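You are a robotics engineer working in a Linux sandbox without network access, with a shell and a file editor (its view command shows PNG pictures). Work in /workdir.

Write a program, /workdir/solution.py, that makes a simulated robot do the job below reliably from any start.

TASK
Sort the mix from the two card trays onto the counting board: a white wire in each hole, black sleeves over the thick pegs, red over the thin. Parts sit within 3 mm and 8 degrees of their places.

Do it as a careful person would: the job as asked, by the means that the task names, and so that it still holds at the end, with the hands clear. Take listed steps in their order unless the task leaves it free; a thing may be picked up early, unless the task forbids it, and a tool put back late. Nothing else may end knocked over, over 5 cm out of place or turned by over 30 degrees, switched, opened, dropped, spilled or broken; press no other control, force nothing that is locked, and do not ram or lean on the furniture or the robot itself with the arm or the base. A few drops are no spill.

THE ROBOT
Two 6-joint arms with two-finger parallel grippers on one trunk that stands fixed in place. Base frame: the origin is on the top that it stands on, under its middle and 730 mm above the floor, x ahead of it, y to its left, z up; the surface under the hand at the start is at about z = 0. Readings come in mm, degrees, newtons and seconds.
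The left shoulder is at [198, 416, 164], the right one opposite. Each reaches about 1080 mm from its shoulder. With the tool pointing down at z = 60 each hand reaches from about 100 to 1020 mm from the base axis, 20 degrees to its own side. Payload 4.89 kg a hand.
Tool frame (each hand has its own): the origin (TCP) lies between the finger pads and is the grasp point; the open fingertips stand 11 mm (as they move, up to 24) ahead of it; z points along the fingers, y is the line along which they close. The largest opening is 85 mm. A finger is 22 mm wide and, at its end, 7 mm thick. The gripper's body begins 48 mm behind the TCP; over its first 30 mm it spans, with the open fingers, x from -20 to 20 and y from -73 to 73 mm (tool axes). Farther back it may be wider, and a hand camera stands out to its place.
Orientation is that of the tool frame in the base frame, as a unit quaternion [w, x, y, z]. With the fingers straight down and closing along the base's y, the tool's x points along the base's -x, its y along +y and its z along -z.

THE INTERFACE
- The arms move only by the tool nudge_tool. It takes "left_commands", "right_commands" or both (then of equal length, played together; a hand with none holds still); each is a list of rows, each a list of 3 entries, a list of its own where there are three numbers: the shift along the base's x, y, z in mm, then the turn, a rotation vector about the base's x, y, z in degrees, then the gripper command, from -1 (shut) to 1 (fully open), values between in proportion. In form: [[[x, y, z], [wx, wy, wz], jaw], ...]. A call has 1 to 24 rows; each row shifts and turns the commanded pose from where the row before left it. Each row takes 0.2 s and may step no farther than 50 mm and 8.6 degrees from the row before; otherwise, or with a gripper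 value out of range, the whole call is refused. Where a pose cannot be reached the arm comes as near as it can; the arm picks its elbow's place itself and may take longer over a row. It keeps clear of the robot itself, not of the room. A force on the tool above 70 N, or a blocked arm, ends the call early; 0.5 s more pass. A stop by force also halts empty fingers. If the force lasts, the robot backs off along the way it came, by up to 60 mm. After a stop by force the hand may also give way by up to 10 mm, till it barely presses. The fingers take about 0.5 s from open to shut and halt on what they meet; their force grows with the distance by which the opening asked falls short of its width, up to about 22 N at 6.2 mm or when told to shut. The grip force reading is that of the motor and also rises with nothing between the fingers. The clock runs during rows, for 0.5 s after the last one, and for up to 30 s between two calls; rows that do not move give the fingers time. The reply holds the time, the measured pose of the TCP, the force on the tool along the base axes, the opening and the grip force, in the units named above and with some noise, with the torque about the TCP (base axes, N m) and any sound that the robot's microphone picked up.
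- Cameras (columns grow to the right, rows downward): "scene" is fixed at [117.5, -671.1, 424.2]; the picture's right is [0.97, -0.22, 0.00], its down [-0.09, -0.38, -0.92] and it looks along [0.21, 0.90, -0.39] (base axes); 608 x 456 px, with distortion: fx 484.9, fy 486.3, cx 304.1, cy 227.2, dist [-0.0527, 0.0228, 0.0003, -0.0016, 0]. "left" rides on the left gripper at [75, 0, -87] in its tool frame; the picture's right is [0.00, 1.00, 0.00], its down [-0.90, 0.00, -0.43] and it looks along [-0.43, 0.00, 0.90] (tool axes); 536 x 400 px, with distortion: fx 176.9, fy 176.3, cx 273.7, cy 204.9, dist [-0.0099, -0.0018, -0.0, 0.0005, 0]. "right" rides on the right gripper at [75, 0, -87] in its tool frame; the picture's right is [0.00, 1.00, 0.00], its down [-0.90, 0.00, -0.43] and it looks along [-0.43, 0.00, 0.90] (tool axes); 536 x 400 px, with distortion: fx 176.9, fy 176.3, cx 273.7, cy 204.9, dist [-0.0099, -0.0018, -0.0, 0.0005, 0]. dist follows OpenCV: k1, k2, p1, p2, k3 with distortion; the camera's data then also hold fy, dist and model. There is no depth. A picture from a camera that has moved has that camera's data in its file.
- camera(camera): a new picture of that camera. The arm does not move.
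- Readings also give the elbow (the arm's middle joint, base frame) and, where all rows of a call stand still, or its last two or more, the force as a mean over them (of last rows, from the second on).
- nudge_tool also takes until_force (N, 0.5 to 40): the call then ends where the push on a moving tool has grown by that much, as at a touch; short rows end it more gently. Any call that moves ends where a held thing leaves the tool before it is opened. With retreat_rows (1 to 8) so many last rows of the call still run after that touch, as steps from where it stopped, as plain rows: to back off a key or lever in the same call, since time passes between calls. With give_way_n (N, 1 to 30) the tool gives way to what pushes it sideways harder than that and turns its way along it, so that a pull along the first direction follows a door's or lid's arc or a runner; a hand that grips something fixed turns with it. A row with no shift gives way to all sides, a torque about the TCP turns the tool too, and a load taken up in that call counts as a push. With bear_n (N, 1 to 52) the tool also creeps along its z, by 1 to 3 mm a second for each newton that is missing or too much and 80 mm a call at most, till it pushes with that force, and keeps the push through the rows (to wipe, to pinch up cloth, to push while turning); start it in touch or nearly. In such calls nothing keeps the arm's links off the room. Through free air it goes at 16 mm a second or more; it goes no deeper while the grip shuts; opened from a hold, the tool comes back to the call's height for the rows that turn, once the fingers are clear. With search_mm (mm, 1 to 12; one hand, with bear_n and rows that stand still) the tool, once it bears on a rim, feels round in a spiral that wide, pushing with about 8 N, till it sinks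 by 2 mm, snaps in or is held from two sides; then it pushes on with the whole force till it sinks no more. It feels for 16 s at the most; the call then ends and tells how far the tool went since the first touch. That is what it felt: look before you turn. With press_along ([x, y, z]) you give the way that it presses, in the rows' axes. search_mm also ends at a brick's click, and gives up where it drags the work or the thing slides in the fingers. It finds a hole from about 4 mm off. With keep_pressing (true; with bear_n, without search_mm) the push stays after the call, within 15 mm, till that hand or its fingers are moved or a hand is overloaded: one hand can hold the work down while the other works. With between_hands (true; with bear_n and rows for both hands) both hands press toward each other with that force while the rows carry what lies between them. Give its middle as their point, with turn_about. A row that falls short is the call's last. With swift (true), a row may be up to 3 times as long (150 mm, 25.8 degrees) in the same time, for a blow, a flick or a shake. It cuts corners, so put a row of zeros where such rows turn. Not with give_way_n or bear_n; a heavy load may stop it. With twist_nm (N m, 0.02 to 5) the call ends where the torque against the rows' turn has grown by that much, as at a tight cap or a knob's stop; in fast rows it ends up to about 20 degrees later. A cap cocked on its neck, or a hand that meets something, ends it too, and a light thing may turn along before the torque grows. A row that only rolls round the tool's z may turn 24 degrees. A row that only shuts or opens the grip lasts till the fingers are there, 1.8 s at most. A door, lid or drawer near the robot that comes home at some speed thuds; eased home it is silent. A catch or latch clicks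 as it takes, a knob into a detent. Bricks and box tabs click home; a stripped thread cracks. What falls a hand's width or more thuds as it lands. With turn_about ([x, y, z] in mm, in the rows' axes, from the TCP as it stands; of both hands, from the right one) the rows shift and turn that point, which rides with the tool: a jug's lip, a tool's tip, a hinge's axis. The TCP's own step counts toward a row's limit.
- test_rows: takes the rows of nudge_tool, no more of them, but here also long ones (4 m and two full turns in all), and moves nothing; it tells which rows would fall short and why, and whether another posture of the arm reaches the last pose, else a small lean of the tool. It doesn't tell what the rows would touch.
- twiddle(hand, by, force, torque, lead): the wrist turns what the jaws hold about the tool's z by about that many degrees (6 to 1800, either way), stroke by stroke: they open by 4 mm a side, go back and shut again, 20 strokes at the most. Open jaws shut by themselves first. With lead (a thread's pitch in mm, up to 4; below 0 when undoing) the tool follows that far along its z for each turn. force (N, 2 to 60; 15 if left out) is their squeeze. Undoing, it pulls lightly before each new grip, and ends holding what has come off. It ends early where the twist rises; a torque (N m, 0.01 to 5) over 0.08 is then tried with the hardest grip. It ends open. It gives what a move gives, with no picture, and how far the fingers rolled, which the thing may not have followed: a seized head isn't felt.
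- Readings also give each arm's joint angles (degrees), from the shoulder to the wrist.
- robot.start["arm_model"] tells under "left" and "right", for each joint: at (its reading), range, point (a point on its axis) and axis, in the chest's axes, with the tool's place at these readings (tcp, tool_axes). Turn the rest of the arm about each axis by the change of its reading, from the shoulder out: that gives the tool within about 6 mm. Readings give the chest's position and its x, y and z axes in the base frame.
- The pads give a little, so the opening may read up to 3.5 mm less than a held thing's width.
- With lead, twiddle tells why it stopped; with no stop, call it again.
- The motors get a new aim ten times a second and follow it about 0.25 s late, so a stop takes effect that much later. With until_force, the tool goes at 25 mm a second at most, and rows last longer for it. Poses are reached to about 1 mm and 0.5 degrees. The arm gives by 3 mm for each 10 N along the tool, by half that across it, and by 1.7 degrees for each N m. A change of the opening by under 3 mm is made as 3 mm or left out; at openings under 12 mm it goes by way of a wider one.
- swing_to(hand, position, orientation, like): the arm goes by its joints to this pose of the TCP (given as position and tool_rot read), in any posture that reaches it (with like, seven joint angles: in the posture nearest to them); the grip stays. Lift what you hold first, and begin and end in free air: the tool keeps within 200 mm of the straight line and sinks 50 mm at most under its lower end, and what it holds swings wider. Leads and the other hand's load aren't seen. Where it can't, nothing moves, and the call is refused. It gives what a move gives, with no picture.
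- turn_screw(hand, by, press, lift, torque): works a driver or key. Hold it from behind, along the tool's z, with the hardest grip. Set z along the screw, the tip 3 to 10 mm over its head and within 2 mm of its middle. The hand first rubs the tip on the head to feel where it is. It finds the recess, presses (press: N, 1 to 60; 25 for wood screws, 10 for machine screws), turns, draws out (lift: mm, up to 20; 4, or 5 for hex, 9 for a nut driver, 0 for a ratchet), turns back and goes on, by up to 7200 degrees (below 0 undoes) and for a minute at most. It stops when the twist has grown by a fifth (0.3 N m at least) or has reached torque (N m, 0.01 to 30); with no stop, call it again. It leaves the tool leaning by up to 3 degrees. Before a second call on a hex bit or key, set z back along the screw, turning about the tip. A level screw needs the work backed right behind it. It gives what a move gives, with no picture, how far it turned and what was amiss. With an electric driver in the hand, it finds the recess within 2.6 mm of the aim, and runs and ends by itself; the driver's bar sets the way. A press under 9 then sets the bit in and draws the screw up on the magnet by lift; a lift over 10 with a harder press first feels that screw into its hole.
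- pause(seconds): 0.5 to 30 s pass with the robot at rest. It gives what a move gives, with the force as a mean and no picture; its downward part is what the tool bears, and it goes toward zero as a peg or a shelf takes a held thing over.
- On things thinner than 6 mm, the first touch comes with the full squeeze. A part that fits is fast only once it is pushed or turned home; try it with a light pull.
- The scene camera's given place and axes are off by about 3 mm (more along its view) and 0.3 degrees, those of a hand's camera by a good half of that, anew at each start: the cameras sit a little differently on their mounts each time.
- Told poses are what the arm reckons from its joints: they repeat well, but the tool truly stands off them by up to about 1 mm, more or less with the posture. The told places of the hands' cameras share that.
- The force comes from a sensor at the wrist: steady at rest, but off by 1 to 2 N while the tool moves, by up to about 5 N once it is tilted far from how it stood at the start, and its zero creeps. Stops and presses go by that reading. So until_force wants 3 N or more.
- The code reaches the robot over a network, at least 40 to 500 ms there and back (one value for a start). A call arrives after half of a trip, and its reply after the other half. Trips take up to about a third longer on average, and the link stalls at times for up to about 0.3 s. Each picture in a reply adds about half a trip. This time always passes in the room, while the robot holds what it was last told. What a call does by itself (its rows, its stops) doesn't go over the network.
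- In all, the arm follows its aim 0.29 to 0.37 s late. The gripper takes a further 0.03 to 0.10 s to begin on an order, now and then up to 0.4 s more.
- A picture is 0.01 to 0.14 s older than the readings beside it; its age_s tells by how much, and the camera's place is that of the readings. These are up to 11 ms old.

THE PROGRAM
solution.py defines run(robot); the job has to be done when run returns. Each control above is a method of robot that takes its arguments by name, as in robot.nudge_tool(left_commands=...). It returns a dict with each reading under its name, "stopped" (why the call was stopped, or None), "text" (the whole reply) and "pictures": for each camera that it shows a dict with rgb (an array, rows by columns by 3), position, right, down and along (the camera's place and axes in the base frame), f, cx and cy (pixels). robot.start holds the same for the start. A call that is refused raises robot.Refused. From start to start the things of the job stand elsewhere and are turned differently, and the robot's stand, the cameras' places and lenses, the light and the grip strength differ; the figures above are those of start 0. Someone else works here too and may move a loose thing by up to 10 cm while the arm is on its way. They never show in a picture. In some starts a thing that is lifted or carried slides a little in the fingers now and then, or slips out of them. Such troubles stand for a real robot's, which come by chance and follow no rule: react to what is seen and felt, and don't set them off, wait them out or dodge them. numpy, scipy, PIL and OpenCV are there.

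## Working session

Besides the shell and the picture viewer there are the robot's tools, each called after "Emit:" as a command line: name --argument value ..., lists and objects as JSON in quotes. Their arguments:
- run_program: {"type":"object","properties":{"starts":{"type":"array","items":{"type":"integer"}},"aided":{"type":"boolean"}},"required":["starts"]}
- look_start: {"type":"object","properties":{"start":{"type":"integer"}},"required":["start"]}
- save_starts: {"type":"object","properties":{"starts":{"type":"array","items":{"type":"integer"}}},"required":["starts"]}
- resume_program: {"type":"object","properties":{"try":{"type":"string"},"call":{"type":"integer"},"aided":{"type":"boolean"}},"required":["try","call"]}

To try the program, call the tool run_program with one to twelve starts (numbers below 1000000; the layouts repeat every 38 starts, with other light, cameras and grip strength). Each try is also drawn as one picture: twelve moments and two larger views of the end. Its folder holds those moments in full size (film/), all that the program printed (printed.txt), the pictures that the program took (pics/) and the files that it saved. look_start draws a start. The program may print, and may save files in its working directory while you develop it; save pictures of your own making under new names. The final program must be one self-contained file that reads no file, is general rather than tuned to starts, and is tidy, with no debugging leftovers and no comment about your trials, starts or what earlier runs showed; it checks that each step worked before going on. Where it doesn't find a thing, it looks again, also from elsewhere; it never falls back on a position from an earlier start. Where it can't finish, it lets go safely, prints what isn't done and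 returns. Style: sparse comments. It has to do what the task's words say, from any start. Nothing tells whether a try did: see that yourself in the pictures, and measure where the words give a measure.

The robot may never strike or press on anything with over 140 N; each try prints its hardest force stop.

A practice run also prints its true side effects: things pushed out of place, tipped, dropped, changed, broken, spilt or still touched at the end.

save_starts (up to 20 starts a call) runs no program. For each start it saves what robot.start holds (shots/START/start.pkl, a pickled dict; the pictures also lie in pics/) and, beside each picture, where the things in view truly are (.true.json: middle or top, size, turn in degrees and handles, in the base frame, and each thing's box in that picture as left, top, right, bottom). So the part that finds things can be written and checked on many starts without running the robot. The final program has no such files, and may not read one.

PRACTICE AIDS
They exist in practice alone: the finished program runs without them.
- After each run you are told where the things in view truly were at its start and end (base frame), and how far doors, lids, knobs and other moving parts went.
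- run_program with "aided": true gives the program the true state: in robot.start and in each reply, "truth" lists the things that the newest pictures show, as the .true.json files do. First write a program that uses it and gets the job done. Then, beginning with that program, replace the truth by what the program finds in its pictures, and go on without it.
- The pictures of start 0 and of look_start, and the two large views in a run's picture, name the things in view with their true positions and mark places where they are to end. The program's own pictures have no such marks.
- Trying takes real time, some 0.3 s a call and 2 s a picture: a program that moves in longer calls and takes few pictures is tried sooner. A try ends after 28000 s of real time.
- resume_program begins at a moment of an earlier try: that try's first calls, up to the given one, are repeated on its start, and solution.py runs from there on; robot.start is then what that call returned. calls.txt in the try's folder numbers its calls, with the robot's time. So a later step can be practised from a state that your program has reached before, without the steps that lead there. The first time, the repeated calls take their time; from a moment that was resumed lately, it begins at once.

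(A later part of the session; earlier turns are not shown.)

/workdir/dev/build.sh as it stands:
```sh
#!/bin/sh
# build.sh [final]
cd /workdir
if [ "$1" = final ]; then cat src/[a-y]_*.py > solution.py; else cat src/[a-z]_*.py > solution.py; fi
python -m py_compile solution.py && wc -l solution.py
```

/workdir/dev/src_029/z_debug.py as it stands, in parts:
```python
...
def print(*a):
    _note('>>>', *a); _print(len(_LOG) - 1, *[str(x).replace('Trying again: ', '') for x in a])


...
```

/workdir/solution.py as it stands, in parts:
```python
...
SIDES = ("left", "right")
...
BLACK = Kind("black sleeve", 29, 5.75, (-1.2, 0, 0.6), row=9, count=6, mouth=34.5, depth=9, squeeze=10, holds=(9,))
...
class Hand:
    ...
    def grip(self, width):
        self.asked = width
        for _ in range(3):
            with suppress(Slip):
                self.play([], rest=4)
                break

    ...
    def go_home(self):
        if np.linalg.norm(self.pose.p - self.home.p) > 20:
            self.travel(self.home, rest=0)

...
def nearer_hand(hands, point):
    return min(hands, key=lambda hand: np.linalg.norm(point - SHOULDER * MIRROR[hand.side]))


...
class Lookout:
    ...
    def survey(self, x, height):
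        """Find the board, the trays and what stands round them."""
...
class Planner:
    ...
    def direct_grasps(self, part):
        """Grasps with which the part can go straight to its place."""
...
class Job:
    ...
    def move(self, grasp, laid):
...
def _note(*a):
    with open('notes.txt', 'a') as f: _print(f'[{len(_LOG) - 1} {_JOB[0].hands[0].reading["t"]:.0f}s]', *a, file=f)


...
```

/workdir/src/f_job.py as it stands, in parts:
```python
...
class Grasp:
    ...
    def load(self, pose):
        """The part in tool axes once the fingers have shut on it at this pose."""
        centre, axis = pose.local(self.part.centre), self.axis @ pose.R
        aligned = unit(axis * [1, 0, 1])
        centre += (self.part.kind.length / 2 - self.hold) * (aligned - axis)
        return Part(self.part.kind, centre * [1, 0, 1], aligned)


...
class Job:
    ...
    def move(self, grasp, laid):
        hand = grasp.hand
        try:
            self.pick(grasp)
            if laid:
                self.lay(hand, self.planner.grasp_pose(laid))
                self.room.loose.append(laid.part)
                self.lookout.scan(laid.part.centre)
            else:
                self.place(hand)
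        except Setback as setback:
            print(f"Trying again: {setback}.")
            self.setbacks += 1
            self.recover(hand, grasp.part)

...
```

```bash
cd /workdir/runs; for r in 030_*; do echo == $r; grep -v "^\[[0-9]* [0-9]*s\]    " $r/notes.txt | grep -v "SCAN.*\[\]$" | grep -v "PLACE" | awk '/PICK/{p=$0; next} /LAY|>>>/{ if(p) print p; p=""} {print}' | cut -c1-170 | sed 's/Trying again: //' | head -48; done
```

```text
== 030_start9100
[24 38s] SCAN [ 340. -123.   -0.] [3, 3, 2] 
[27 44s] SCAN [314. 542.   0.] [6, 6, 4] 
[27 44s] SURVEY [373.48 200.3   -0.01] 0.0 share=0.79 (array([544.6 , 164.91,   0.  ]), 1, np.float64(210.0)) [array([ 74.66,  -1.37, -87.16]), array([ 78.1 ,   0.83, -87
[100 192s] GREMLIN white wire [424.9, 38.9, 93.3] the held thing left the tool
[99 192s] PICK r white [ 342. -190.   13.] az 15 lean 22 hold 26 w 2.6/26.8 error=0.0 along -0.5 side -0.3
[100 198s] >>> something slipped in the right hand.
[107 213s] INSPECT 0001110000000000
[119 235s] GREMLIN white wire [419.0, 80.7, 102.6] the held thing left the tool
[118 235s] PICK r white [ 341. -128.   13.] az 7 lean 34 hold 23 w 2.6/27.1 error=0.0 along -2.0 side 3.8
[119 243s] >>> something slipped in the right hand.
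[126 259s] INSPECT 0001110000000000
[313 745s] SCAN [340.  70.   0.] [1, 6, 4] [('w', 382, 43, 1, '')]
[319 765s] PICK l white [382.  43.   1.] az 182 lean 0 hold 18.0 w 18.9/0.3  along -28.0 side -1.9
[319 765s] >>> the fingers met something.
[327 781s] INSPECT 1001110000000000
[329 785s] SCAN [382.  43.   1.] [1, 6, 4] [('w', 405, 38, 1, '')]
[339 811s] PICK l white [405.  38.   1.] az -156 lean 0 hold 18.0 w 2.6/26.7 error=0.49 along -6.3 side 0.6
[344 821s]   LAY [339. -66.  33.]
[348 831s] SCAN [339. -66.  13.] [1, 6, 4] [('w', 346, -65, 13, '')]
[750 1805s] GREMLIN black sleeve [320.2, -96.5, 94.6] the held thing left the tool
[749 1805s] PICK r black [ 278. -199.   10.] az -97 lean 34 hold 9 w 10.2/2.5 error=0.02 along 0.0 side 0.0
[750 1810s] >>> something slipped in the right hand.
[923 2247s] SCAN [340. -40.   0.] [0, 1, 4] [('b', 343, -101, 10, '')]
[965 2388s] SCAN [450.  70.   0.] [1, 1, 4] [('w', 488, 60, 1, '')]
[1083 2736s] GREMLIN red sleeve [449.0, -66.6, 100.9] the held thing left the tool
[1082 2736s] PICK r red s [ 409. -157.    8.] az 144 lean 34 hold 5 w 7.7/32.7 error=0.13 along 0.0 side 0.0
[1083 2742s] >>> something slipped in the right hand.
[1085 2745s] SCAN [449. -67. 101.] [0, 0, 3] [('r', 425, -93, 8, '')]
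[1165 2913s] INSPECT 1101111011111111
[1445 3660s] INSPECT 1101111011111111
[1452 3677s] INSPECT 1101111011111111
[1148 2877s] PICK l red s [236. 520.   8.] az -70 lean 34 hold 5 w 7.7/32.9 error=0.35 along 0.0 side 0.0
[1453 3682s] >>> Not done: 1 x white wire, 1 x black sleeve not in place.
[1453 3682s] >>> real 2329 cpu 630
== 030_start9101
[24 38s] SCAN [305. 495.   0.] [3, 3, 2] 
[27 44s] SCAN [ 247. -122.   -0.] [6, 6, 4] 
[27 44s] SURVEY [373.73 200.23  -0.01] 0.1 share=0.66 (array([529.39, 238.89,   0.  ]), 3, np.float64(210.0)) [array([ 74.73,   1.39, -87.3 ]), array([ 74.04,   1.68, -82
[37 69s] GREMLIN white wire [414.6, 178.4, 101.3] None
[35 62s] PICK r white [ 262. -186.   13.] az -136 lean 34 hold 23 w 2.4/31.7 error=0.0 along -0.5 side 1.7
[39 79s] >>> the white wire isn't in the fingers as it was.
[47 97s] INSPECT 0000000000000000
[60 123s] GREMLIN white wire [418.6, 132.2, 167.4] the held thing left the tool
[59 123s] PICK r white [ 248. -125.   13.] az -168 lean 34 hold 23 w 2.4/32.2 error=0.0 along 0.7 side -0.4
[60 130s] >>> something slipped in the right hand.
[68 148s] INSPECT 0000000000000000
[249 590s] SCAN [200.  50.   0.] [0, 6, 4] [('r', 164, -73, 16, 'up')]
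[291 704s] SCAN [450. 180.   0.] [1, 6, 4] [('w', 512, 147, 1, '')]
[301 729s] PICK l white [512. 147.   1.] az -122 lean 0 hold 18.0 w 10.9/0.1 error=1.63 along -1.3 side -9.3
[301 729s] >>> the fingers missed the white wire.
[308 742s] INSPECT 1001110000000000
[310 747s] SCAN [512. 147.   1.] [1, 6, 4] [('w', 504, 150, 1, '')]
[320 774s] PICK l white [504. 150.   1.] az 66 lean 12 hold 29.0 w 10.9/0.0 error=0.35 along 1.1 side 4.9
[320 774s] >>> the fingers missed the white wire.
[327 785s] INSPECT 1001110000000000
[356 860s] SCAN [340. 620.   0.] [1, 6, 4] [('w', 281, 618, 1, '')]
[460 1150s] GREMLIN black sleeve [376.8, 557.8, 84.4] the held thing left the tool
[459 1150s] PICK l black [364. 568.  10.] az 115 lean 34 hold 9 w 10.9/1.9 error=-0.04 along -0.6 side -0.4
[460 1155s] >>> something slipped in the left hand.
[462 1159s] SCAN [364. 568.  10.] [0, 6, 4] [('b', 385, 569, 10, '')]
[586 1400s] PICK l black [385. 569.  10.] az -87 lean -12 hold -5.5 w 20.1/0.1  along -0.5 side -4.1
[586 1400s] >>> the fingers met something.
[598 1423s] PICK l black [382. 567.  10.] az -81 lean 0 hold 3.5 w 10.5/2.2 error=-0.0 along 0.7 side -2.1
[604 1440s]   LAY [376. 441.  29.]
[607 1446s] SCAN [376. 440.  10.] [0, 1, 4] [('b', 377, 441, 10, '')]
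[642 1510s] GREMLIN red sleeve [311.1, 413.0, 424.8] the held thing left the tool
[641 1510s] PICK l red s [239. 449.   8.] az 129 lean 34 hold 5 w 7.5/37.6 error=0.06 along 0.0 side 0.0
[642 1519s] >>> something slipped in the left hand.
[644 1521s] SCAN [311. 413. 425.] [0, 0, 4] [('r', 335, 422, 13, '')]
[722 1679s] PICK l red s [335. 422.  12.] az 14 lean 0 hold 0.5 w 7.1/38.1 error=1.83 along 0.0 side 0.0
[727 1689s]   LAY [367. 496.  29.]
[729 1692s] SCAN [368. 499.   8.] [0, 0, 1] [('r', 370, 496, 8, '')]
[754 1742s] INSPECT 1001111111111111
[921 2199s] SCAN [340. 620.   0.] [1, 0, 0] [('w', 292, 618, 1, '')]
[1021 2502s] INSPECT 1001111111111111
[1028 2520s] INSPECT 1001111111111111
[738 1710s] PICK l red s [370. 496.   8.] az 169 lean 34 hold 5 w 7.5/37.9 error=0.15 along 0.0 side 0.0
[1029 2526s] >>> Not done: 2 x white wire not in place.
[1029 2526s] >>> real 1614 cpu 376
== 030_start9102
[24 38s] SCAN [311. -77.  -0.] [3, 3, 2] 
[27 45s] SCAN [285. 531.  -0.] [6, 6, 4] 
[27 45s] SURVEY [373.08 198.22  -0.  ] 0.1 share=0.67 (array([566.05, 128.8 ,   0.  ]), 1, np.float64(212.5)) [array([ 74.02,   0.44, -85.4 ]), array([ 75.17,   1.13, -88
[38 71s] GREMLIN white wire [415.4, 212.5, 102.4] None
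[36 64s] PICK l white [288. 599.  13.] az -170 lean 34 hold 23 w 2.5/34.2 error=0.0 along -0.5 side 0.3
[40 81s] >>> the white wire isn't in the fingers as it was.
[47 95s] INSPECT 0000000000000000
[131 252s] GREMLIN white wire [384.0, 36.5, 115.2] the held thing left the tool
[130 252s] PICK r white [313. -13.  13.] az 161 lean 34 hold 23 w 2.5/33.8 error=0.0 along -0.4 side 0.5
[131 258s] >>> something slipped in the right hand.
[138 273s] INSPECT 0010110000000000
[141 281s] SCAN [313. -13.  13.] [2, 6, 4] [('w', 363, -3, 5, '')]
[171 350s] PICK r white [363.  -3.   5.] az 69 lean 0 hold 18.0 w 10.8/0.1 error=0.44 along 1.7 side -4.9
[171 350s] >>> the fingers missed the white wire.
[174 355s] SCAN [363.  -3.   5.] [1, 6, 4] [('w', 367, -4, 5, '')]
[184 377s] PICK r white [367.  -4.   5.] az 71 lean 0 hold 18.0 w 10.8/0.0 error=0.44 along 1.6 side -4.9
[184 377s] >>> the fingers missed the white wire.
[187 382s] SCAN [367.  -4.   5.] [1, 6, 4] [('w', 371, -5, 5, '')]
[196 401s] PICK r white [371.  -5.   5.] az 71 lean 0 hold 18.0 w 10.8/0.0 error=0.6 along 1.5 side -3.3
[196 401s] >>> the fingers missed the white wire.
[209 428s] PICK r white [374.  -6.   5.] az 71 lean 0 hold 18.0 w 10.8/0.1 error=0.49 along 2.2 side -4.0
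[209 428s] >>> the fingers missed the white wire.
[221 452s] PICK r white [377.  -6.   5.] az 72 lean 0 hold 18.0 w 10.8/0.1 error=0.33 along 1.5 side -6.7
[221 452s] >>> the fingers missed the white wire.
[224 458s] SCAN [377.  -6.   5.] [0, 6, 4] [('b', 388, -43, 10, ''), ('b', 248, -145, 10, ''), ('b', 252, -77, 10, ''), ('r', 382, -121, 8, ''), ('r', 254, -8, 8, '')]
[398 917s] SCAN [340.  70.   0.] [1, 6, 4] [('w', 325, 52, 1, '')]
[443 1061s] SCAN [ 230. -260.    0.] [1, 7, 4] [('b', 253, -201, 21, '')]
[458 1107s] SCAN [450. 400.   0.] [2, 7, 4] [('w', 456, 384, 1, '')]
[467 1128s] PICK l white [456. 384.   1.] az -33 lean 12 hold 29.0 w 2.5/33.7 error=-0.09 along 2.2 side 0.3
[473 1144s]   LAY [274. 474.  35.]
[475 1149s] SCAN [280. 474.  13.] [2, 7, 4] [('w', 279, 475, 13, '')]
[665 1643s] SCAN [340.  70.   0.] [1, 6, 4] [('w', 351, 50, 1, '')]
[796 2022s] GREMLIN black sleeve [307.7, 480.8, 88.2] the held thing left the tool
[795 2022s] PICK l black [221. 575.  10.] az -126 lean 34 hold 9 w 10.8/2.7 error=-0.05 along 1.8 side 0.2
[796 2027s] >>> something slipped in the left hand.
[799 2034s] SCAN [308. 481.  88.] [1, 5, 4] [('b', 316, 473, 10, '')]
[952 2316s] GREMLIN red sleeve [279.5, 32.3, 79.7] the held thing left the tool
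[951 2316s] PICK r red s [256.  -7.   8.] az 64 lean 34 hold 5 w 7.5/39.7 error=0.84 along 0.0 side 0.0
[952 2322s] >>> something slipped in the right hand.
[954 2325s] SCAN [256.  -7.   8.] [0, 0, 3] [('r', 243, 56, 4, '')]
[1167 2957s] SCAN [340.  70.   0.] [2, 0, 1] [('w', 389, 47, 1, '')]
[1267 3300s] INSPECT 1110111111111110
[1274 3318s] INSPECT 1110111111111110
[1281 3336s] INSPECT 1110111111111110
[988 2402s] PICK l red s [352. 532.   8.] az -119 lean 28 hold 5 w 7.5/39.4 error=-0.16 along 0.0 side 0.0
[1282 3342s] >>> Not done: 1 x white wire, 1 x red sleeve not in place.
[1282 3342s] >>> real 2226 cpu 634
== 030_start9103
[24 45s] SCAN [298. 548.   0.] [3, 3, 2] 
[27 51s] SCAN [260. -87.  -0.] [6, 6, 4] 
[27 51s] SURVEY [373.74 199.59  -0.  ] -0.5 share=0.5 (array([559.09, 137.22,   0.  ]), 2, np.float64(212.5)) [array([ 75.46,   0.25, -89.1 ]), array([ 76.14,  -1.19, -89
[37 71s] GREMLIN white wire [352.4, 52.0, 99.2] the held thing left the tool
[36 71s] PICK r white [224. -38.  13.] az -160 lean 34 hold 23 w 2.4/17.2 error=0.0 along 1.1 side -0.1
[37 76s] >>> something slipped in the right hand.
[45 95s] INSPECT 0000000000000000
[98 203s] GREMLIN white wire [467.8, 455.8, 70.6] None
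[97 203s] PICK l white [305. 613.  13.] az -174 lean 34 hold 23 w 2.4/17.5 error=0.0 along -0.3 side 0.0
[101 221s] >>> the white wire isn't in the fingers as it was.
[108 235s] INSPECT 1100000000000000
[433 1098s] SCAN [560. 400.   0.] [2, 6, 4] [('w', 620, 364, 1, ''), ('w', 600, 363, 1, '')]
[445 1124s] GREMLIN black sleeve [379.2, 497.9, 106.8] None
[444 1124s] PICK l black [236. 593.  10.] az -129 lean 34 hold 9 w 10.8/2.1 error=-0.15 along 1.7 side 0.5
[449 1145s] >>> the black sleeve isn't in the fingers as it was.
[456 1159s] INSPECT 1100110000000000
[458 1164s] SCAN [236. 593.  10.] [2, 6, 4] [('b', 321, 522, 10, '')]
[575 1383s] PICK r black [ 207. -130.   10.] az 150 lean 34 hold 9 w 20.0/0.0 error=-0.04 along 2.0 side 0.4
[575 1383s] >>> the fingers missed the black sleeve.
[618 1472s] SCAN [295. 548.  -0.] [2, 1, 4] [('b', 335, 504, 10, '')]
[699 1627s] GREMLIN red sleeve [181.5, -74.2, 72.8] the held thing left the tool
[698 1627s] PICK r red s [167. -72.   8.] az 121 lean 34 hold 5 w 7.7/23.3 error=-0.07 along 2.3 side 2.7
[699 1631s] >>> something slipped in the right hand.
[701 1635s] SCAN [167. -72.   8.] [2, 0, 2] [('r', 176, -65, 8, '')]
[751 1739s] INSPECT 1100111111111111
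[1033 2540s] INSPECT 1100111111111111
[1040 2560s] INSPECT 1100111111111111
[732 1697s] PICK r red s [175. -65.   8.] az 120 lean 39 hold 5 w 7.3/22.9 error=0.33 along -0.7 side 0.6
[1041 2565s] >>> Not done: 2 x white wire not in place.
[1041 2565s] >>> real 1622 cpu 380
== 030_start9104
[24 39s] SCAN [369. 537.  -0.] [3, 3, 2] 
[27 46s] SCAN [ 335. -130.   -0.] [6, 6, 4] 
[27 46s] SURVEY [374.47 199.79  -0.01] -0.1 share=0.67 (array([561.17, 163.49,   0.  ]), -5, np.float64(212.5)) [array([ 72.65,  -1.96, -85.52]), array([ 77.63,  -2.18, -
[56 103s] GREMLIN white wire [338.2, -187.2, 139.7] the held thing left the tool
[55 103s] PICK r white [ 320. -196.   13.] az -180 lean 34 hold 23 w 2.4/18.9 error=0.0 along 0.3 side -1.8
[56 108s] >>> something slipped in the right hand.
[58 114s] SCAN [ 338. -187.  140.] [5, 6, 4] [('w', 330, -186, 13, '')]
[91 193s] GREMLIN white wire [422.7, 218.1, 166.9] the held thing left the tool
[89 186s] PICK l white [389. 477.  13.] az -164 lean 34 hold 23 w 2.4/18.2 error=0.0 along 0.8 side -1.0
[91 201s] >>> something slipped in the left hand.
[97 214s] INSPECT 0110000000000000
[380 944s] SCAN [560. 290.   0.] [1, 6, 4] [('w', 528, 256, 1, '')]
[389 967s] PICK l white [528. 256.   1.] az 45 lean 0 hold 18.0 w 10.8/0.0 error=0.0 along -2.8 side 0.0
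[389 967s] >>> the fingers missed the white wire.
[396 978s] INSPECT 1110110000000000
[398 982s] SCAN [528. 256.   1.] [1, 6, 4] [('w', 527, 252, 1, '')]
[407 1004s] PICK l white [527. 252.   1.] az 45 lean 0 hold 18.0 w 2.8/18.7 error=0.17 along 0.7 side 0.7
[408 1006s]   LAY [368. 536.  33.]
[408 1006s] >>> something slipped in the left hand.
[412 1013s] SCAN [527. 252.   1.] [1, 6, 4] [('w', 497, 300, 1, '')]
[421 1035s] PICK l white [497. 300.   1.] az 45 lean 0 hold 18.0 w 10.8/0.0 error=0.19 along 0.7 side -0.7
[421 1035s] >>> the fingers missed the white wire.
[428 1046s] INSPECT 1110110000000000
[439 1072s] PICK l white [497. 300.   1.] az 45 lean 0 hold 18.0 w 10.8/0.0 error=0.4 along 0.7 side -2.1
[439 1072s] >>> the fingers missed the white wire.
[446 1084s] INSPECT 1110110000000000
[685 1739s] SCAN [560. 400.   0.] [2, 6, 4] [('w', 618, 391, 1, ''), ('w', 597, 392, 1, '')]
[740 1882s] PICK l black [295. 554.  10.] az -95 lean 34 hold 9 w 20.0/0.0 error=-0.06 along 5.1 side 1.9
[740 1882s] >>> the fingers missed the black sleeve.
[764 1931s] PICK l black [451. 497.  10.] az 94 lean 34 hold 9 w 20.0/0.1 error=0.18 along -2.0 side 0.8
[764 1931s] >>> the fingers missed the black sleeve.
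[788 1980s] PICK l black [412. 622.  10.] az 128 lean 34 hold 9 w 20.0/0.1 error=0.24 along 1.4 side -0.2
[788 1980s] >>> the fingers missed the black sleeve.
[824 2049s] GREMLIN black sleeve [408.2, 21.5, 87.0] the held thing left the tool
[823 2049s] PICK r black [ 407. -105.   10.] az 46 lean 34 hold 9 w 10.4/2.1 error=-0.15 along -0.1 side 0.1
[824 2056s] >>> something slipped in the right hand.
[851 2118s] PICK r black [ 268. -122.   10.] az -76 lean 34 hold 9 w 20.4/0.0 error=-0.36 along 0.4 side 0.4
[851 2118s] >>> the fingers missed the black sleeve.
[875 2165s] PICK r black [ 268. -122.   10.] az -75 lean 39 hold 9 w 20.0/0.1 error=-0.2 along 0.4 side -0.1
[875 2165s] >>> the fingers missed the black sleeve.
[900 2216s] PICK l black [411. 623.  10.] az -53 lean 34 hold 9 w 20.0/0.0 error=0.05 along 0.5 side 0.6
[900 2216s] >>> the fingers missed the black sleeve.
[924 2264s] PICK l black [452. 497.  10.] az -88 lean 34 hold 9 w 20.0/0.0 error=0.14 along 3.4 side 0.3
[924 2264s] >>> the fingers missed the black sleeve.
[969 2360s] PICK l black [413. 622.  10.] az 127 lean 0 hold 3.5 w 10.4/2.1 error=0.3 along 0.9 side -0.3
[974 2372s]   LAY [297. 580.  29.]
[976 2375s] SCAN [297. 580.  10.] [1, 3, 4] [('b', 297, 584, 10, '')]
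[1009 2438s] PICK l black [452. 496.  10.] az 95 lean 0 hold 3.5 w 10.8/1.6 error=0.07 along -2.0 side 0.6
== 030_start9105
[23 33s] SCAN [351. 491.  -0.] [3, 3, 2] 
[26 39s] SCAN [ 308. -107.   -0.] [6, 6, 4] 
[26 39s] SURVEY [374.86 198.73  -0.  ] -0.2 share=0.59 (array([518.18,  83.47,   0.  ]), 2, np.float64(217.5)) [array([ 72.17,   0.09, -84.12]), array([ 78.13,   1.9 , -8
[53 93s] GREMLIN white wire [416.2, 135.7, 172.0] the held thing left the tool
[52 93s] PICK r white [ 278. -165.   13.] az 173 lean 34 hold 23 w 2.3/28.1 error=0.0 along 1.8 side 0.2
[53 100s] >>> something slipped in the right hand.
[61 119s] INSPECT 0010000000000000
[74 150s] GREMLIN white wire [435.5, 64.4, 120.1] the held thing left the tool
[72 143s] PICK r white [334. -50.  13.] az 138 lean 34 hold 23 w 2.3/28.2 error=0.0 along 0.6 side 0.1
[74 154s] >>> something slipped in the right hand.
[77 163s] SCAN [365. 139.  -0.] [5, 6, 4] [('w', 396, 102, 15, '')]
[81 171s] INSPECT 0010000000000000
[134 303s] PICK l white [374. 435.  13.] az -168 lean 34 hold 26 w 10.8/0.1  along 0.7 side -0.2
[134 303s] >>> no room to take the white wire.
[161 365s] PICK r white [398. 100.  15.] az 151 lean -25 hold 9.0 w 10.8/0.1  along 1.4 side 0.3
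[161 365s] >>> the white wire isn't where it was.
[168 383s] INSPECT 0111100000000000
[181 413s] PICK l white [396. 102.  15.] az -29 lean 12 hold 29.0 w 10.8/0.1 error=0.24 along 0.3 side 5.1
[181 413s] >>> the fingers missed the white wire.
[184 417s] SCAN [365. 139.  -0.] [1, 6, 4] [('w', 400, 106, 15, '')]
[188 425s] INSPECT 0111100000000000
[199 451s] PICK l white [399. 105.  15.] az -25 lean 25 hold 29.0 w 10.8/0.0 error=0.3 along 1.1 side 1.7
[199 451s] >>> the fingers missed the white wire.
[206 463s] INSPECT 0111100000000000
[218 492s] PICK l white [400. 107.  15.] az -26 lean 25 hold 29.0 w 10.8/0.1 error=0.3 along -0.2 side 5.2
[218 492s] >>> the fingers missed the white wire.
[221 497s] SCAN [365. 139.  -0.] [1, 6, 4] [('w', 402, 112, 15, '')]
[225 504s] INSPECT 0111100000000000
[236 528s] PICK l white [401. 112.  15.] az 117 lean 25 hold 29.0 w 10.8/0.0 error=0.1 along -1.8 side -3.3
[236 528s] >>> the fingers missed the white wire.
[243 543s] INSPECT 0111100000000000
[256 574s] PICK l white [405. 113.  15.] az -62 lean -25 hold 9.0 w 10.8/0.0 error=0.2 along 0.1 side 1.4
[256 574s] >>> the fingers missed the white wire.
[263 587s] INSPECT 0111100000000000
[377 888s] SCAN [500. 650.   0.] [1, 6, 4] [('r', 413, 526, 16, 'up')]
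[401 948s] SCAN [450. 180.   0.] [2, 6, 4] [('w', 475, 143, 1, '')]
[411 974s] PICK l white [475. 143.   1.] az 72 lean 0 hold 18.0 w 2.3/27.1 error=0.27 along 2.2 side -3.9
[416 987s]   LAY [ 308. -106.   33.]
[420 997s] SCAN [ 308. -104.   13.] [2, 6, 4] [('w', 312, -108, 13, '')]
[709 1758s] GREMLIN black sleeve [475.6, 500.2, 140.7] the held thing left the tool
[708 1758s] PICK l black [388. 581.  10.] az 131 lean 34 hold 9 w 10.8/2.3 error=-0.27 along -0.2 side 0.1
[709 1766s] >>> something slipped in the left hand.
[824 1980s] SCAN [351. 495.  -0.] [1, 1, 4] [('b', 479, 501, 6, '')]
[927 2259s] SCAN [500.  50.   0.] [1, 0, 4] [('w', 410, 110, 26, '')]
[963 2355s] SCAN [340. 400.   0.] [3, 0, 4] [('w', 398, 354, 1, '')]
[1114 2754s] GREMLIN red sleeve [311.8, 292.0, 98.7] the held thing left the tool
[1113 2754s] PICK l red s [301. 432.   8.] az 145 lean 34 hold 5 w 7.6/33.9 error=0.05 along 1.0 side 0.4
[1114 2760s] >>> something slipped in the left hand.
```

```bash
cd /workdir/dev; cat > t31.py <<'E'
import pickle,sys,os
import numpy as np
for run in sorted(os.listdir('/workdir/runs')):
    if run[:3] not in sys.argv[1].split(','): continue
    L,V=pickle.load(open(f'/workdir/runs/{run}/log.pkl','rb'))
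    seqs=[];cur=None;mx=0
    for i,(n,kw,o,st) in enumerate(L):
        if n!='nudge_tool': continue
        h='left' if 'left_commands' in kw else 'right';r=kw[h+'_commands'];asked=(r[0][2]+1)*42.5
        mx=max(mx,o[h+'_grip_force'])
        if st[0][0]=='pick' and not np.any([x[0] for x in r]) and abs(asked-10)<.01:
            if cur is None: cur=[];seqs.append(cur)
            cur.append((o[h+'_gripper_width'],o[h+'_grip_force']))
        elif np.any([x[0] for x in r]): cur=None
    print(run[-5:],round(mx),' | '.join(' '.join(f'{w}/{f}' for w,f in s) for s in seqs))
E
python3 t31.py 027,029,030
```

```text
t3800 28 10.8/1.2 | 10.5/2.5 | 9.2/6.8 10.5/2.3 | 10.8/1.5 | 10.5/2.7 | 9.2/8.4 10.8/1.9
t4181 34 10.8/1.9 | 9.2/8.8 10.5/2.0 | 9.2/9.1 10.5/3.1 | 10.8/1.9 | 9.2/8.7 10.5/2.1 | 8.9/8.7 8.9/7.8 10.5/3.2
t4562 28 10.8/1.7 | 10.5/3.0 | 10.8/1.9 | 10.8/1.3 | 10.5/2.2 | 10.8/1.2
t4943 34 10.8/1.8 | 10.3/2.9 | 10.8/1.7 | 10.8/1.9 | 10.3/3.1 | 10.8/1.8
t5324 44 10.3/2.2 | 8.8/10.6 10.8/1.9 | 10.3/3.3 | 10.3/2.0 | 8.8/11.4 8.8/10.0 10.3/1.1 | 8.8/10.0 10.8/2.0
t5705 31 10.4/1.9 | 10.4/2.2 | 10.9/1.6 | 10.9/0.7 | 10.4/2.9 | 10.9/1.9
t6087 25 10.7/1.7 | 10.4/2.6 | 9.3/6.4 10.7/1.7 | 10.7/1.9 | 10.4/2.1 | 9.6/6.4 9.3/6.9 10.7/1.4
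t6468 32 10.9/2.2 | 10.4/3.3 | 9.2/7.7 10.4/2.1 | 10.4/1.8 | 9.2/7.8 10.9/2.4 | 10.1/2.4
t6849 38 10.8/1.9 | 9.2/8.5 10.3/2.7 | 8.8/10.6 10.3/3.0 | 10.8/2.2 | 9.2/8.6 10.3/2.9 | 9.2/8.4 10.3/2.1
t7230 32 10.8/2.3 | 9.2/9.1 10.4/2.3 | 9.2/8.7 10.4/2.8 | 10.4/1.4 | 9.2/8.9 10.4/2.4 | 9.2/9.0 10.4/2.4
t7611 42 10.6/2.5 | 9.2/9.4 10.6/3.2 | 10.6/1.2 | 10.9/1.7 | 10.9/0.7 | 10.6/1.9
t8015 40 10.6/2.4 | 9.1/8.9 10.3/2.5 | 10.6/1.6 | 10.3/1.4 | 10.3/2.1 | 8.7/8.7 9.1/8.4 9.9/3.5 10.6/2.5 | 10.3/3.1 | 10.3/2.3
11412 31 10.9/2.0 | 10.4/3.2 | 10.9/2.0 | 10.9/2.1 | 10.4/3.1 | 10.9/1.6
11451 30 10.8/2.0 | 10.4/2.7 | 9.2/9.0 10.4/2.0 | 10.8/2.0 | 10.4/3.0 | 10.8/1.5
11490 36 10.8/2.0 | 9.2/8.1 10.4/2.0 | 10.8/1.7 | 10.8/1.5 | 10.4/4.0 | 10.8/0.9
11529 26 10.8/2.2 | 10.4/2.2 | 9.7/7.1 10.8/0.8 | 10.8/2.2 | 10.4/2.5 | 9.7/6.7 10.8/0.4 | 10.4/1.7
11568 34 10.9/2.3 | 10.4/3.0 | 10.4/0.8 | 10.9/1.7 | 10.4/3.5 | 10.9/1.5
11607 37 10.9/2.0 | 9.4/8.6 10.5/2.6 | 9.4/8.1 10.5/2.2 | 10.9/2.3 | 10.5/2.9 | 10.9/1.9
11646 36 10.7/1.8 | 9.2/8.9 10.5/2.7 | 10.7/1.9 | 10.7/2.1 | 9.2/8.1 10.5/2.3 | 9.2/9.4 10.5/3.1
11685 37 10.8/1.5 | 10.8/1.2 | 10.4/2.2 | 10.8/2.3 | 9.4/8.1 10.4/2.5 | 9.4/8.4 10.4/2.7
11724 38 10.9/1.4 | 10.9/0.4 | 10.5/2.6 | 10.9/1.5 | 9.0/9.2 10.1/2.6 | 10.9/1.3 | 9.4/8.3 10.5/2.5
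11763 40 10.8/1.8 | 9.1/10.5 10.4/2.6 | 10.8/2.1 | 10.8/2.5 | 8.7/8.6 9.1/9.2 10.4/3.2 | 10.4/2.0
11802 41 10.4/1.9 | 9.1/9.4 9.9/3.8 10.9/2.3 | 9.1/9.0 10.4/2.9 | 10.9/2.0 | 10.9/1.5 | 10.4/2.0
11841 32 10.2/1.9 | 9.3/9.1 10.2/2.4 | 9.3/9.1 10.2/2.3 | 10.9/1.9 | 10.2/2.2 | 10.9/1.5
t9100 33 10.9/1.8 | 10.2/3.2 | 10.9/2.5 | 10.9/1.9 | 9.3/8.6 10.2/2.3 | 9.3/7.8 10.2/2.2
t9101 38 10.9/1.7 | 9.2/9.1 9.9/3.5 10.5/1.6 | 10.9/1.2 | 10.9/2.0 | 8.8/8.4 10.5/2.8 | 10.9/1.7 | 10.5/2.4 | 9.2/8.3 10.5/2.2
t9102 40 10.8/2.3 | 9.2/9.5 10.0/3.2 10.8/2.2 | 10.0/3.0 10.8/2.5 | 10.8/1.9 | 10.8/1.9 | 9.2/8.1 10.5/2.8 | 10.8/2.2
t9103 24 10.8/1.4 | 9.7/5.2 11.2/0.6 10.8/1.5 | 10.8/1.6 | 10.8/1.5 | 10.8/2.2 | 9.7/5.5 9.7/6.4 9.7/6.4 9.7/6.0 9.7/6.8 9.7/6.8 9.7/7.0 | 9.7/6.3 9.7/5.9 9.7/5.9 9.7/6.0 9.7/6.4 9.7/5.5 10.8/0.9 11.2/1.4 | 10.3/2.3
t9104 24 9.6/6.6 9.6/6.3 9.6/6.6 9.6/5.5 9.6/6.9 9.6/6.9 9.6/6.7 | 9.6/6.3 9.6/6.1 9.6/6.6 9.6/6.0 9.6/6.3 9.6/6.6 9.6/6.6 | 9.6/6.2 9.6/6.6 9.2/7.3 9.6/6.5 9.6/6.6 9.6/6.4 9.6/6.7 | 10.8/1.6 | 10.4/2.2 | 9.6/6.0 9.6/6.9 9.6/7.1 9.6/6.3 9.2/6.9 9.6/6.5 9.6/5.5 | 9.6/6.0 9.6/6.4 9.6/6.0 9.6/6.3 9.6/6.7 9.6/6.7 9.6/6.8 | 9.6/6.5 9.6/6.0 9.6/5.9 9.6/5.9 9.6/6.1 9.6/6.7 9.6/6.6 | 9.6/6.2 9.6/6.5 9.6/6.3 9.6/6.8 9.6/6.7 9.6/6.5 9.6/6.5 | 9.6/6.4 9.6/6.5 9.6/6.7 9.6/7.0 10.8/1.6 | 10.4/2.0 | 10.8/0.6 10.8/1.8 | 10.8/1.6 | 10.4/2.3 | 9.2/6.2 10.4/1.4 | 9.6/6.2 9.6/6.2 9.6/6.8 9.6/6.6 9.6/6.9 9.6/6.8 9.6/6.4 | 9.6/6.4 9.6/6.3 9.6/6.0 9.6/6.3 9.6/6.5 9.6/6.9 9.6/6.7 | 9.6/6.4 9.6/6.4 9.6/6.9 9.6/6.1 9.6/6.3 9.6/6.4 9.6/6.5 | 9.6/6.1 9.6/6.1 10.8/0.4 11.2/1.3 | 13.2/0.0 9.6/7.3 10.8/0.4 10.8/2.6
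t9105 34 10.8/1.8 | 10.8/1.4 | 10.3/2.9 | 10.8/1.9 | 10.3/3.1 | 10.8/2.0
```

```bash
cd /workdir; dev/build.sh; cat >> solution.py <<'E'


def _take(self, kind):
    for pre in (None, 13.4):
        for asked in (10, 10.4, 10.8, 11.2):
            o = []
            for _ in range(3):
                if pre: self.grip(pre)
                self.grip(asked); o.append(f'{self.width}/{self.reading[self.side + "_grip_force"]}'); self.grip(kind.opening)
            _note('EXP', pre, asked, *o)
    for _ in range(8):
        self.grip(10)
        if self.width < 10: break
        self.grip(kind.opening)
    _note('EXP final', self.width, self.reading[self.side + "_grip_force"])
    return True
Hand.take = _take


def _work(self):
    self.lookout.survey(345, 400)
    for side in SIDES:
        keep = self.room.loose
        part = next(p for p in keep if p.kind is BLACK and nearer_hand(self.hands, p.centre).side == side and next(self.planner.direct_grasps(p), None))
        self.move(next(self.planner.direct_grasps(part)), None)
        for h in self.hands: h.go_home()
Job.work = _work
E
```

```text
1793 solution.py
```

Emit:
run_program --starts '[9104,9103,5324,11412]' --aided true

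```text
start 9104: the program ran to its end; ended at 376 s after 203 calls; force stops 0; side effects: none; picture: runs/031_start9104/film.png
truly, at the start (base frame, mm): white wire offcut middle [350.0, 601.0, 13.0], turned -161.0 degrees; black rubber sleeve middle [412.0, 622.0, 10.0], turned -143.0 degrees; red plastic sleeve middle [432.0, 561.0, 8.0], turned -143.0 degrees; white wire offcut middle [366.0, 539.0, 13.0], turned 16.0 degrees; black rubber sleeve middle [450.0, 495.0, 10.0], turned -143.0 degrees; black rubber sleeve middle [295.0, 553.0, 10.0], turned -143.0 degrees; white wire offcut middle [389.0, 477.0, 13.0], turned -162.0 degrees; red plastic sleeve middle [316.0, 478.0, 8.0], turned -142.0 degrees; red plastic sleeve middle [281.0, -54.0, 8.0], turned 8.0 degrees; white wire offcut middle [345.0, -71.0, 13.0], turned 8.0 degrees; black rubber sleeve middle [405.0, -105.0, 10.0], turned 8.0 degrees; black rubber sleeve middle [267.0, -121.0, 10.0], turned 8.0 degrees; white wire offcut middle [334.0, -136.0, 13.0], turned 168.0 degrees; red plastic sleeve middle [392.0, -182.0, 8.0], turned 8.0 degrees; white wire offcut middle [320.0, -196.0, 13.0], turned -9.0 degrees; black rubber sleeve middle [255.0, -188.0, 10.0], turned 8.0 degrees
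truly, at the end (base frame, mm): white wire offcut middle [351.0, 601.0, 13.0], turned -159.0 degrees; black rubber sleeve middle [383.0, 221.0, 29.0], turned -99.0 degrees; white wire offcut middle [366.0, 539.0, 13.0], turned 15.0 degrees; black rubber sleeve middle [450.0, 496.0, 10.0], turned -123.0 degrees; black rubber sleeve middle [295.0, 554.0, 10.0], turned -123.0 degrees; white wire offcut middle [389.0, 477.0, 13.0], turned -161.0 degrees; red plastic sleeve middle [317.0, 478.0, 8.0], turned -123.0 degrees; red plastic sleeve middle [281.0, -54.0, 8.0], turned -126.0 degrees; white wire offcut middle [345.0, -70.0, 13.0], turned -8.0 degrees; black rubber sleeve middle [383.0, 179.0, 29.0], turned 73.0 degrees; black rubber sleeve middle [267.0, -121.0, 10.0], turned -140.0 degrees; white wire offcut middle [335.0, -136.0, 13.0], turned 169.0 degrees; red plastic sleeve middle [392.0, -181.0, 8.0], turned -140.0 degrees; white wire offcut middle [320.0, -196.0, 13.0], turned -13.0 degrees; black rubber sleeve middle [255.0, -187.0, 10.0], turned 165.0 degrees; card tray middle [369.0, 538.0, 10.0], turned -73.0 degrees
203 Not done: 6 x white wire, 4 x black sleeve, 4 x red sleeve not in place.
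203 real 216 cpu 17

start 9103: the program ran to its end; ended at 376 s after 207 calls; force stops 0; side effects: none; picture: runs/031_start9103/film.png
truly, at the start (base frame, mm): white wire offcut middle [305.0, 613.0, 13.0], turned 174.0 degrees; black rubber sleeve middle [370.0, 606.0, 10.0], turned -167.0 degrees; red plastic sleeve middle [363.0, 543.0, 8.0], turned -167.0 degrees; white wire offcut middle [293.0, 550.0, 13.0], turned -9.0 degrees; black rubber sleeve middle [351.0, 476.0, 10.0], turned -167.0 degrees; black rubber sleeve middle [235.0, 593.0, 10.0], turned -167.0 degrees; white wire offcut middle [288.0, 485.0, 13.0], turned 173.0 degrees; red plastic sleeve middle [223.0, 516.0, 8.0], turned -167.0 degrees; red plastic sleeve middle [168.0, -74.0, 8.0], turned 55.0 degrees; white wire offcut middle [224.0, -38.0, 13.0], turned 55.0 degrees; black rubber sleeve middle [290.0, -17.0, 10.0], turned 55.0 degrees; black rubber sleeve middle [207.0, -129.0, 10.0], turned 55.0 degrees; white wire offcut middle [264.0, -90.0, 13.0], turned -145.0 degrees; red plastic sleeve middle [337.0, -80.0, 8.0], turned 55.0 degrees; white wire offcut middle [298.0, -142.0, 13.0], turned 38.0 degrees; black rubber sleeve middle [248.0, -184.0, 10.0], turned 55.0 degrees
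truly, at the end (base frame, mm): white wire offcut middle [305.0, 613.0, 13.0], turned 170.0 degrees; black rubber sleeve middle [383.0, 221.0, 29.0], turned -85.0 degrees; red plastic sleeve middle [363.0, 543.0, 8.0], turned 101.0 degrees; white wire offcut middle [293.0, 550.0, 13.0], turned -7.0 degrees; black rubber sleeve middle [351.0, 476.0, 10.0], turned 101.0 degrees; white wire offcut middle [288.0, 484.0, 13.0], turned 171.0 degrees; red plastic sleeve middle [167.0, -74.0, 8.0], turned 57.0 degrees; white wire offcut middle [223.0, -38.0, 13.0], turned 132.0 degrees; black rubber sleeve middle [383.0, 179.0, 29.0], turned 80.0 degrees; black rubber sleeve middle [207.0, -130.0, 10.0], turned 61.0 degrees; white wire offcut middle [264.0, -91.0, 13.0], turned -146.0 degrees; red plastic sleeve middle [336.0, -80.0, 8.0], turned 63.0 degrees; white wire offcut middle [298.0, -142.0, 13.0], turned 39.0 degrees; black rubber sleeve middle [247.0, -184.0, 10.0], turned 172.0 degrees; card tray middle [295.0, 548.0, 10.0], turned -98.0 degrees; card tray middle [260.0, -88.0, 10.0], turned -54.0 degrees
207 Not done: 6 x white wire, 4 x black sleeve, 4 x red sleeve not in place.
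207 real 224 cpu 22

start 5324: the program ran to its end; ended at 437 s after 225 calls; force stops 0; side effects: none; picture: runs/031_start5324/film.png
truly, at the start (base frame, mm): white wire offcut middle [286.0, 589.0, 13.0], turned -177.0 degrees; black rubber sleeve middle [351.0, 592.0, 10.0], turned -158.0 degrees; red plastic sleeve middle [354.0, 528.0, 8.0], turned -158.0 degrees; white wire offcut middle [284.0, 525.0, 13.0], turned 0.0 degrees; black rubber sleeve middle [354.0, 460.0, 10.0], turned -158.0 degrees; black rubber sleeve middle [220.0, 558.0, 10.0], turned -158.0 degrees; white wire offcut middle [290.0, 459.0, 13.0], turned -178.0 degrees; red plastic sleeve middle [220.0, 480.0, 8.0], turned -158.0 degrees; red plastic sleeve middle [279.0, -77.0, 8.0], turned 5.0 degrees; white wire offcut middle [342.0, -97.0, 13.0], turned 5.0 degrees; black rubber sleeve middle [401.0, -135.0, 10.0], turned 5.0 degrees; black rubber sleeve middle [262.0, -143.0, 10.0], turned 5.0 degrees; white wire offcut middle [328.0, -162.0, 13.0], turned 165.0 degrees; red plastic sleeve middle [383.0, -211.0, 8.0], turned 5.0 degrees; white wire offcut middle [310.0, -221.0, 13.0], turned -13.0 degrees; black rubber sleeve middle [246.0, -209.0, 10.0], turned 5.0 degrees
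truly, at the end (base frame, mm): black rubber sleeve middle [354.0, 591.0, 10.0], turned -146.0 degrees; red plastic sleeve middle [356.0, 527.0, 8.0], turned -136.0 degrees; white wire offcut middle [287.0, 524.0, 13.0], turned 0.0 degrees; black rubber sleeve middle [383.0, 221.0, 29.0], turned -88.0 degrees; white wire offcut middle [292.0, 458.0, 13.0], turned -175.0 degrees; red plastic sleeve middle [223.0, 478.0, 8.0], turned -146.0 degrees; red plastic sleeve middle [281.0, -78.0, 8.0], turned -132.0 degrees; white wire offcut middle [343.0, -98.0, 13.0], turned -15.0 degrees; black rubber sleeve middle [383.0, 179.0, 29.0], turned 85.0 degrees; black rubber sleeve middle [263.0, -144.0, 10.0], turned -142.0 degrees; white wire offcut middle [329.0, -162.0, 13.0], turned 167.0 degrees; red plastic sleeve middle [384.0, -211.0, 8.0], turned -142.0 degrees; white wire offcut middle [311.0, -222.0, 13.0], turned -17.0 degrees; black rubber sleeve middle [247.0, -210.0, 10.0], turned 161.0 degrees; card tray middle [289.0, 522.0, 10.0], turned -89.0 degrees; card tray middle [329.0, -159.0, 10.0], turned -104.0 degrees
225 Not done: 6 x white wire, 4 x black sleeve, 4 x red sleeve not in place.
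225 real 252 cpu 17

start 11412: the program ran to its end; ended at 381 s after 223 calls; force stops 0; side effects: none; picture: runs/031_start11412/film.png
truly, at the start (base frame, mm): white wire offcut middle [315.0, 613.0, 13.0], turned -163.0 degrees; black rubber sleeve middle [377.0, 632.0, 10.0], turned -144.0 degrees; red plastic sleeve middle [396.0, 571.0, 8.0], turned -144.0 degrees; white wire offcut middle [329.0, 550.0, 13.0], turned 14.0 degrees; black rubber sleeve middle [412.0, 504.0, 10.0], turned -144.0 degrees; black rubber sleeve middle [258.0, 567.0, 10.0], turned -144.0 degrees; white wire offcut middle [350.0, 488.0, 13.0], turned -164.0 degrees; red plastic sleeve middle [278.0, 491.0, 8.0], turned -144.0 degrees; red plastic sleeve middle [352.0, -70.0, 8.0], turned 19.0 degrees; white wire offcut middle [419.0, -74.0, 13.0], turned 19.0 degrees; black rubber sleeve middle [485.0, -96.0, 10.0], turned 19.0 degrees; black rubber sleeve middle [352.0, -138.0, 10.0], turned 19.0 degrees; white wire offcut middle [421.0, -140.0, 13.0], turned 179.0 degrees; red plastic sleeve middle [486.0, -174.0, 8.0], turned 19.0 degrees; white wire offcut middle [418.0, -202.0, 13.0], turned 2.0 degrees; black rubber sleeve middle [353.0, -206.0, 10.0], turned 19.0 degrees
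truly, at the end (base frame, mm): white wire offcut middle [315.0, 614.0, 13.0], turned -156.0 degrees; black rubber sleeve middle [383.0, 221.0, 29.0], turned -94.0 degrees; red plastic sleeve middle [396.0, 571.0, 8.0], turned -119.0 degrees; white wire offcut middle [329.0, 551.0, 13.0], turned 14.0 degrees; black rubber sleeve middle [412.0, 505.0, 10.0], turned -122.0 degrees; black rubber sleeve middle [259.0, 567.0, 10.0], turned -122.0 degrees; white wire offcut middle [350.0, 488.0, 13.0], turned -162.0 degrees; red plastic sleeve middle [278.0, 492.0, 8.0], turned -121.0 degrees; red plastic sleeve middle [352.0, -70.0, 8.0], turned 0.0 degrees; white wire offcut middle [418.0, -74.0, 13.0], turned 1.0 degrees; black rubber sleeve middle [484.0, -96.0, 10.0], turned 0.0 degrees; black rubber sleeve middle [383.0, 179.0, 29.0], turned 86.0 degrees; white wire offcut middle [420.0, -140.0, 13.0], turned 180.0 degrees; red plastic sleeve middle [485.0, -174.0, 8.0], turned 0.0 degrees; white wire offcut middle [417.0, -202.0, 13.0], turned 1.0 degrees; black rubber sleeve middle [352.0, -206.0, 10.0], turned 105.0 degrees
223 Not done: 6 x white wire, 4 x black sleeve, 4 x red sleeve not in place.
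223 real 230 cpu 17
```

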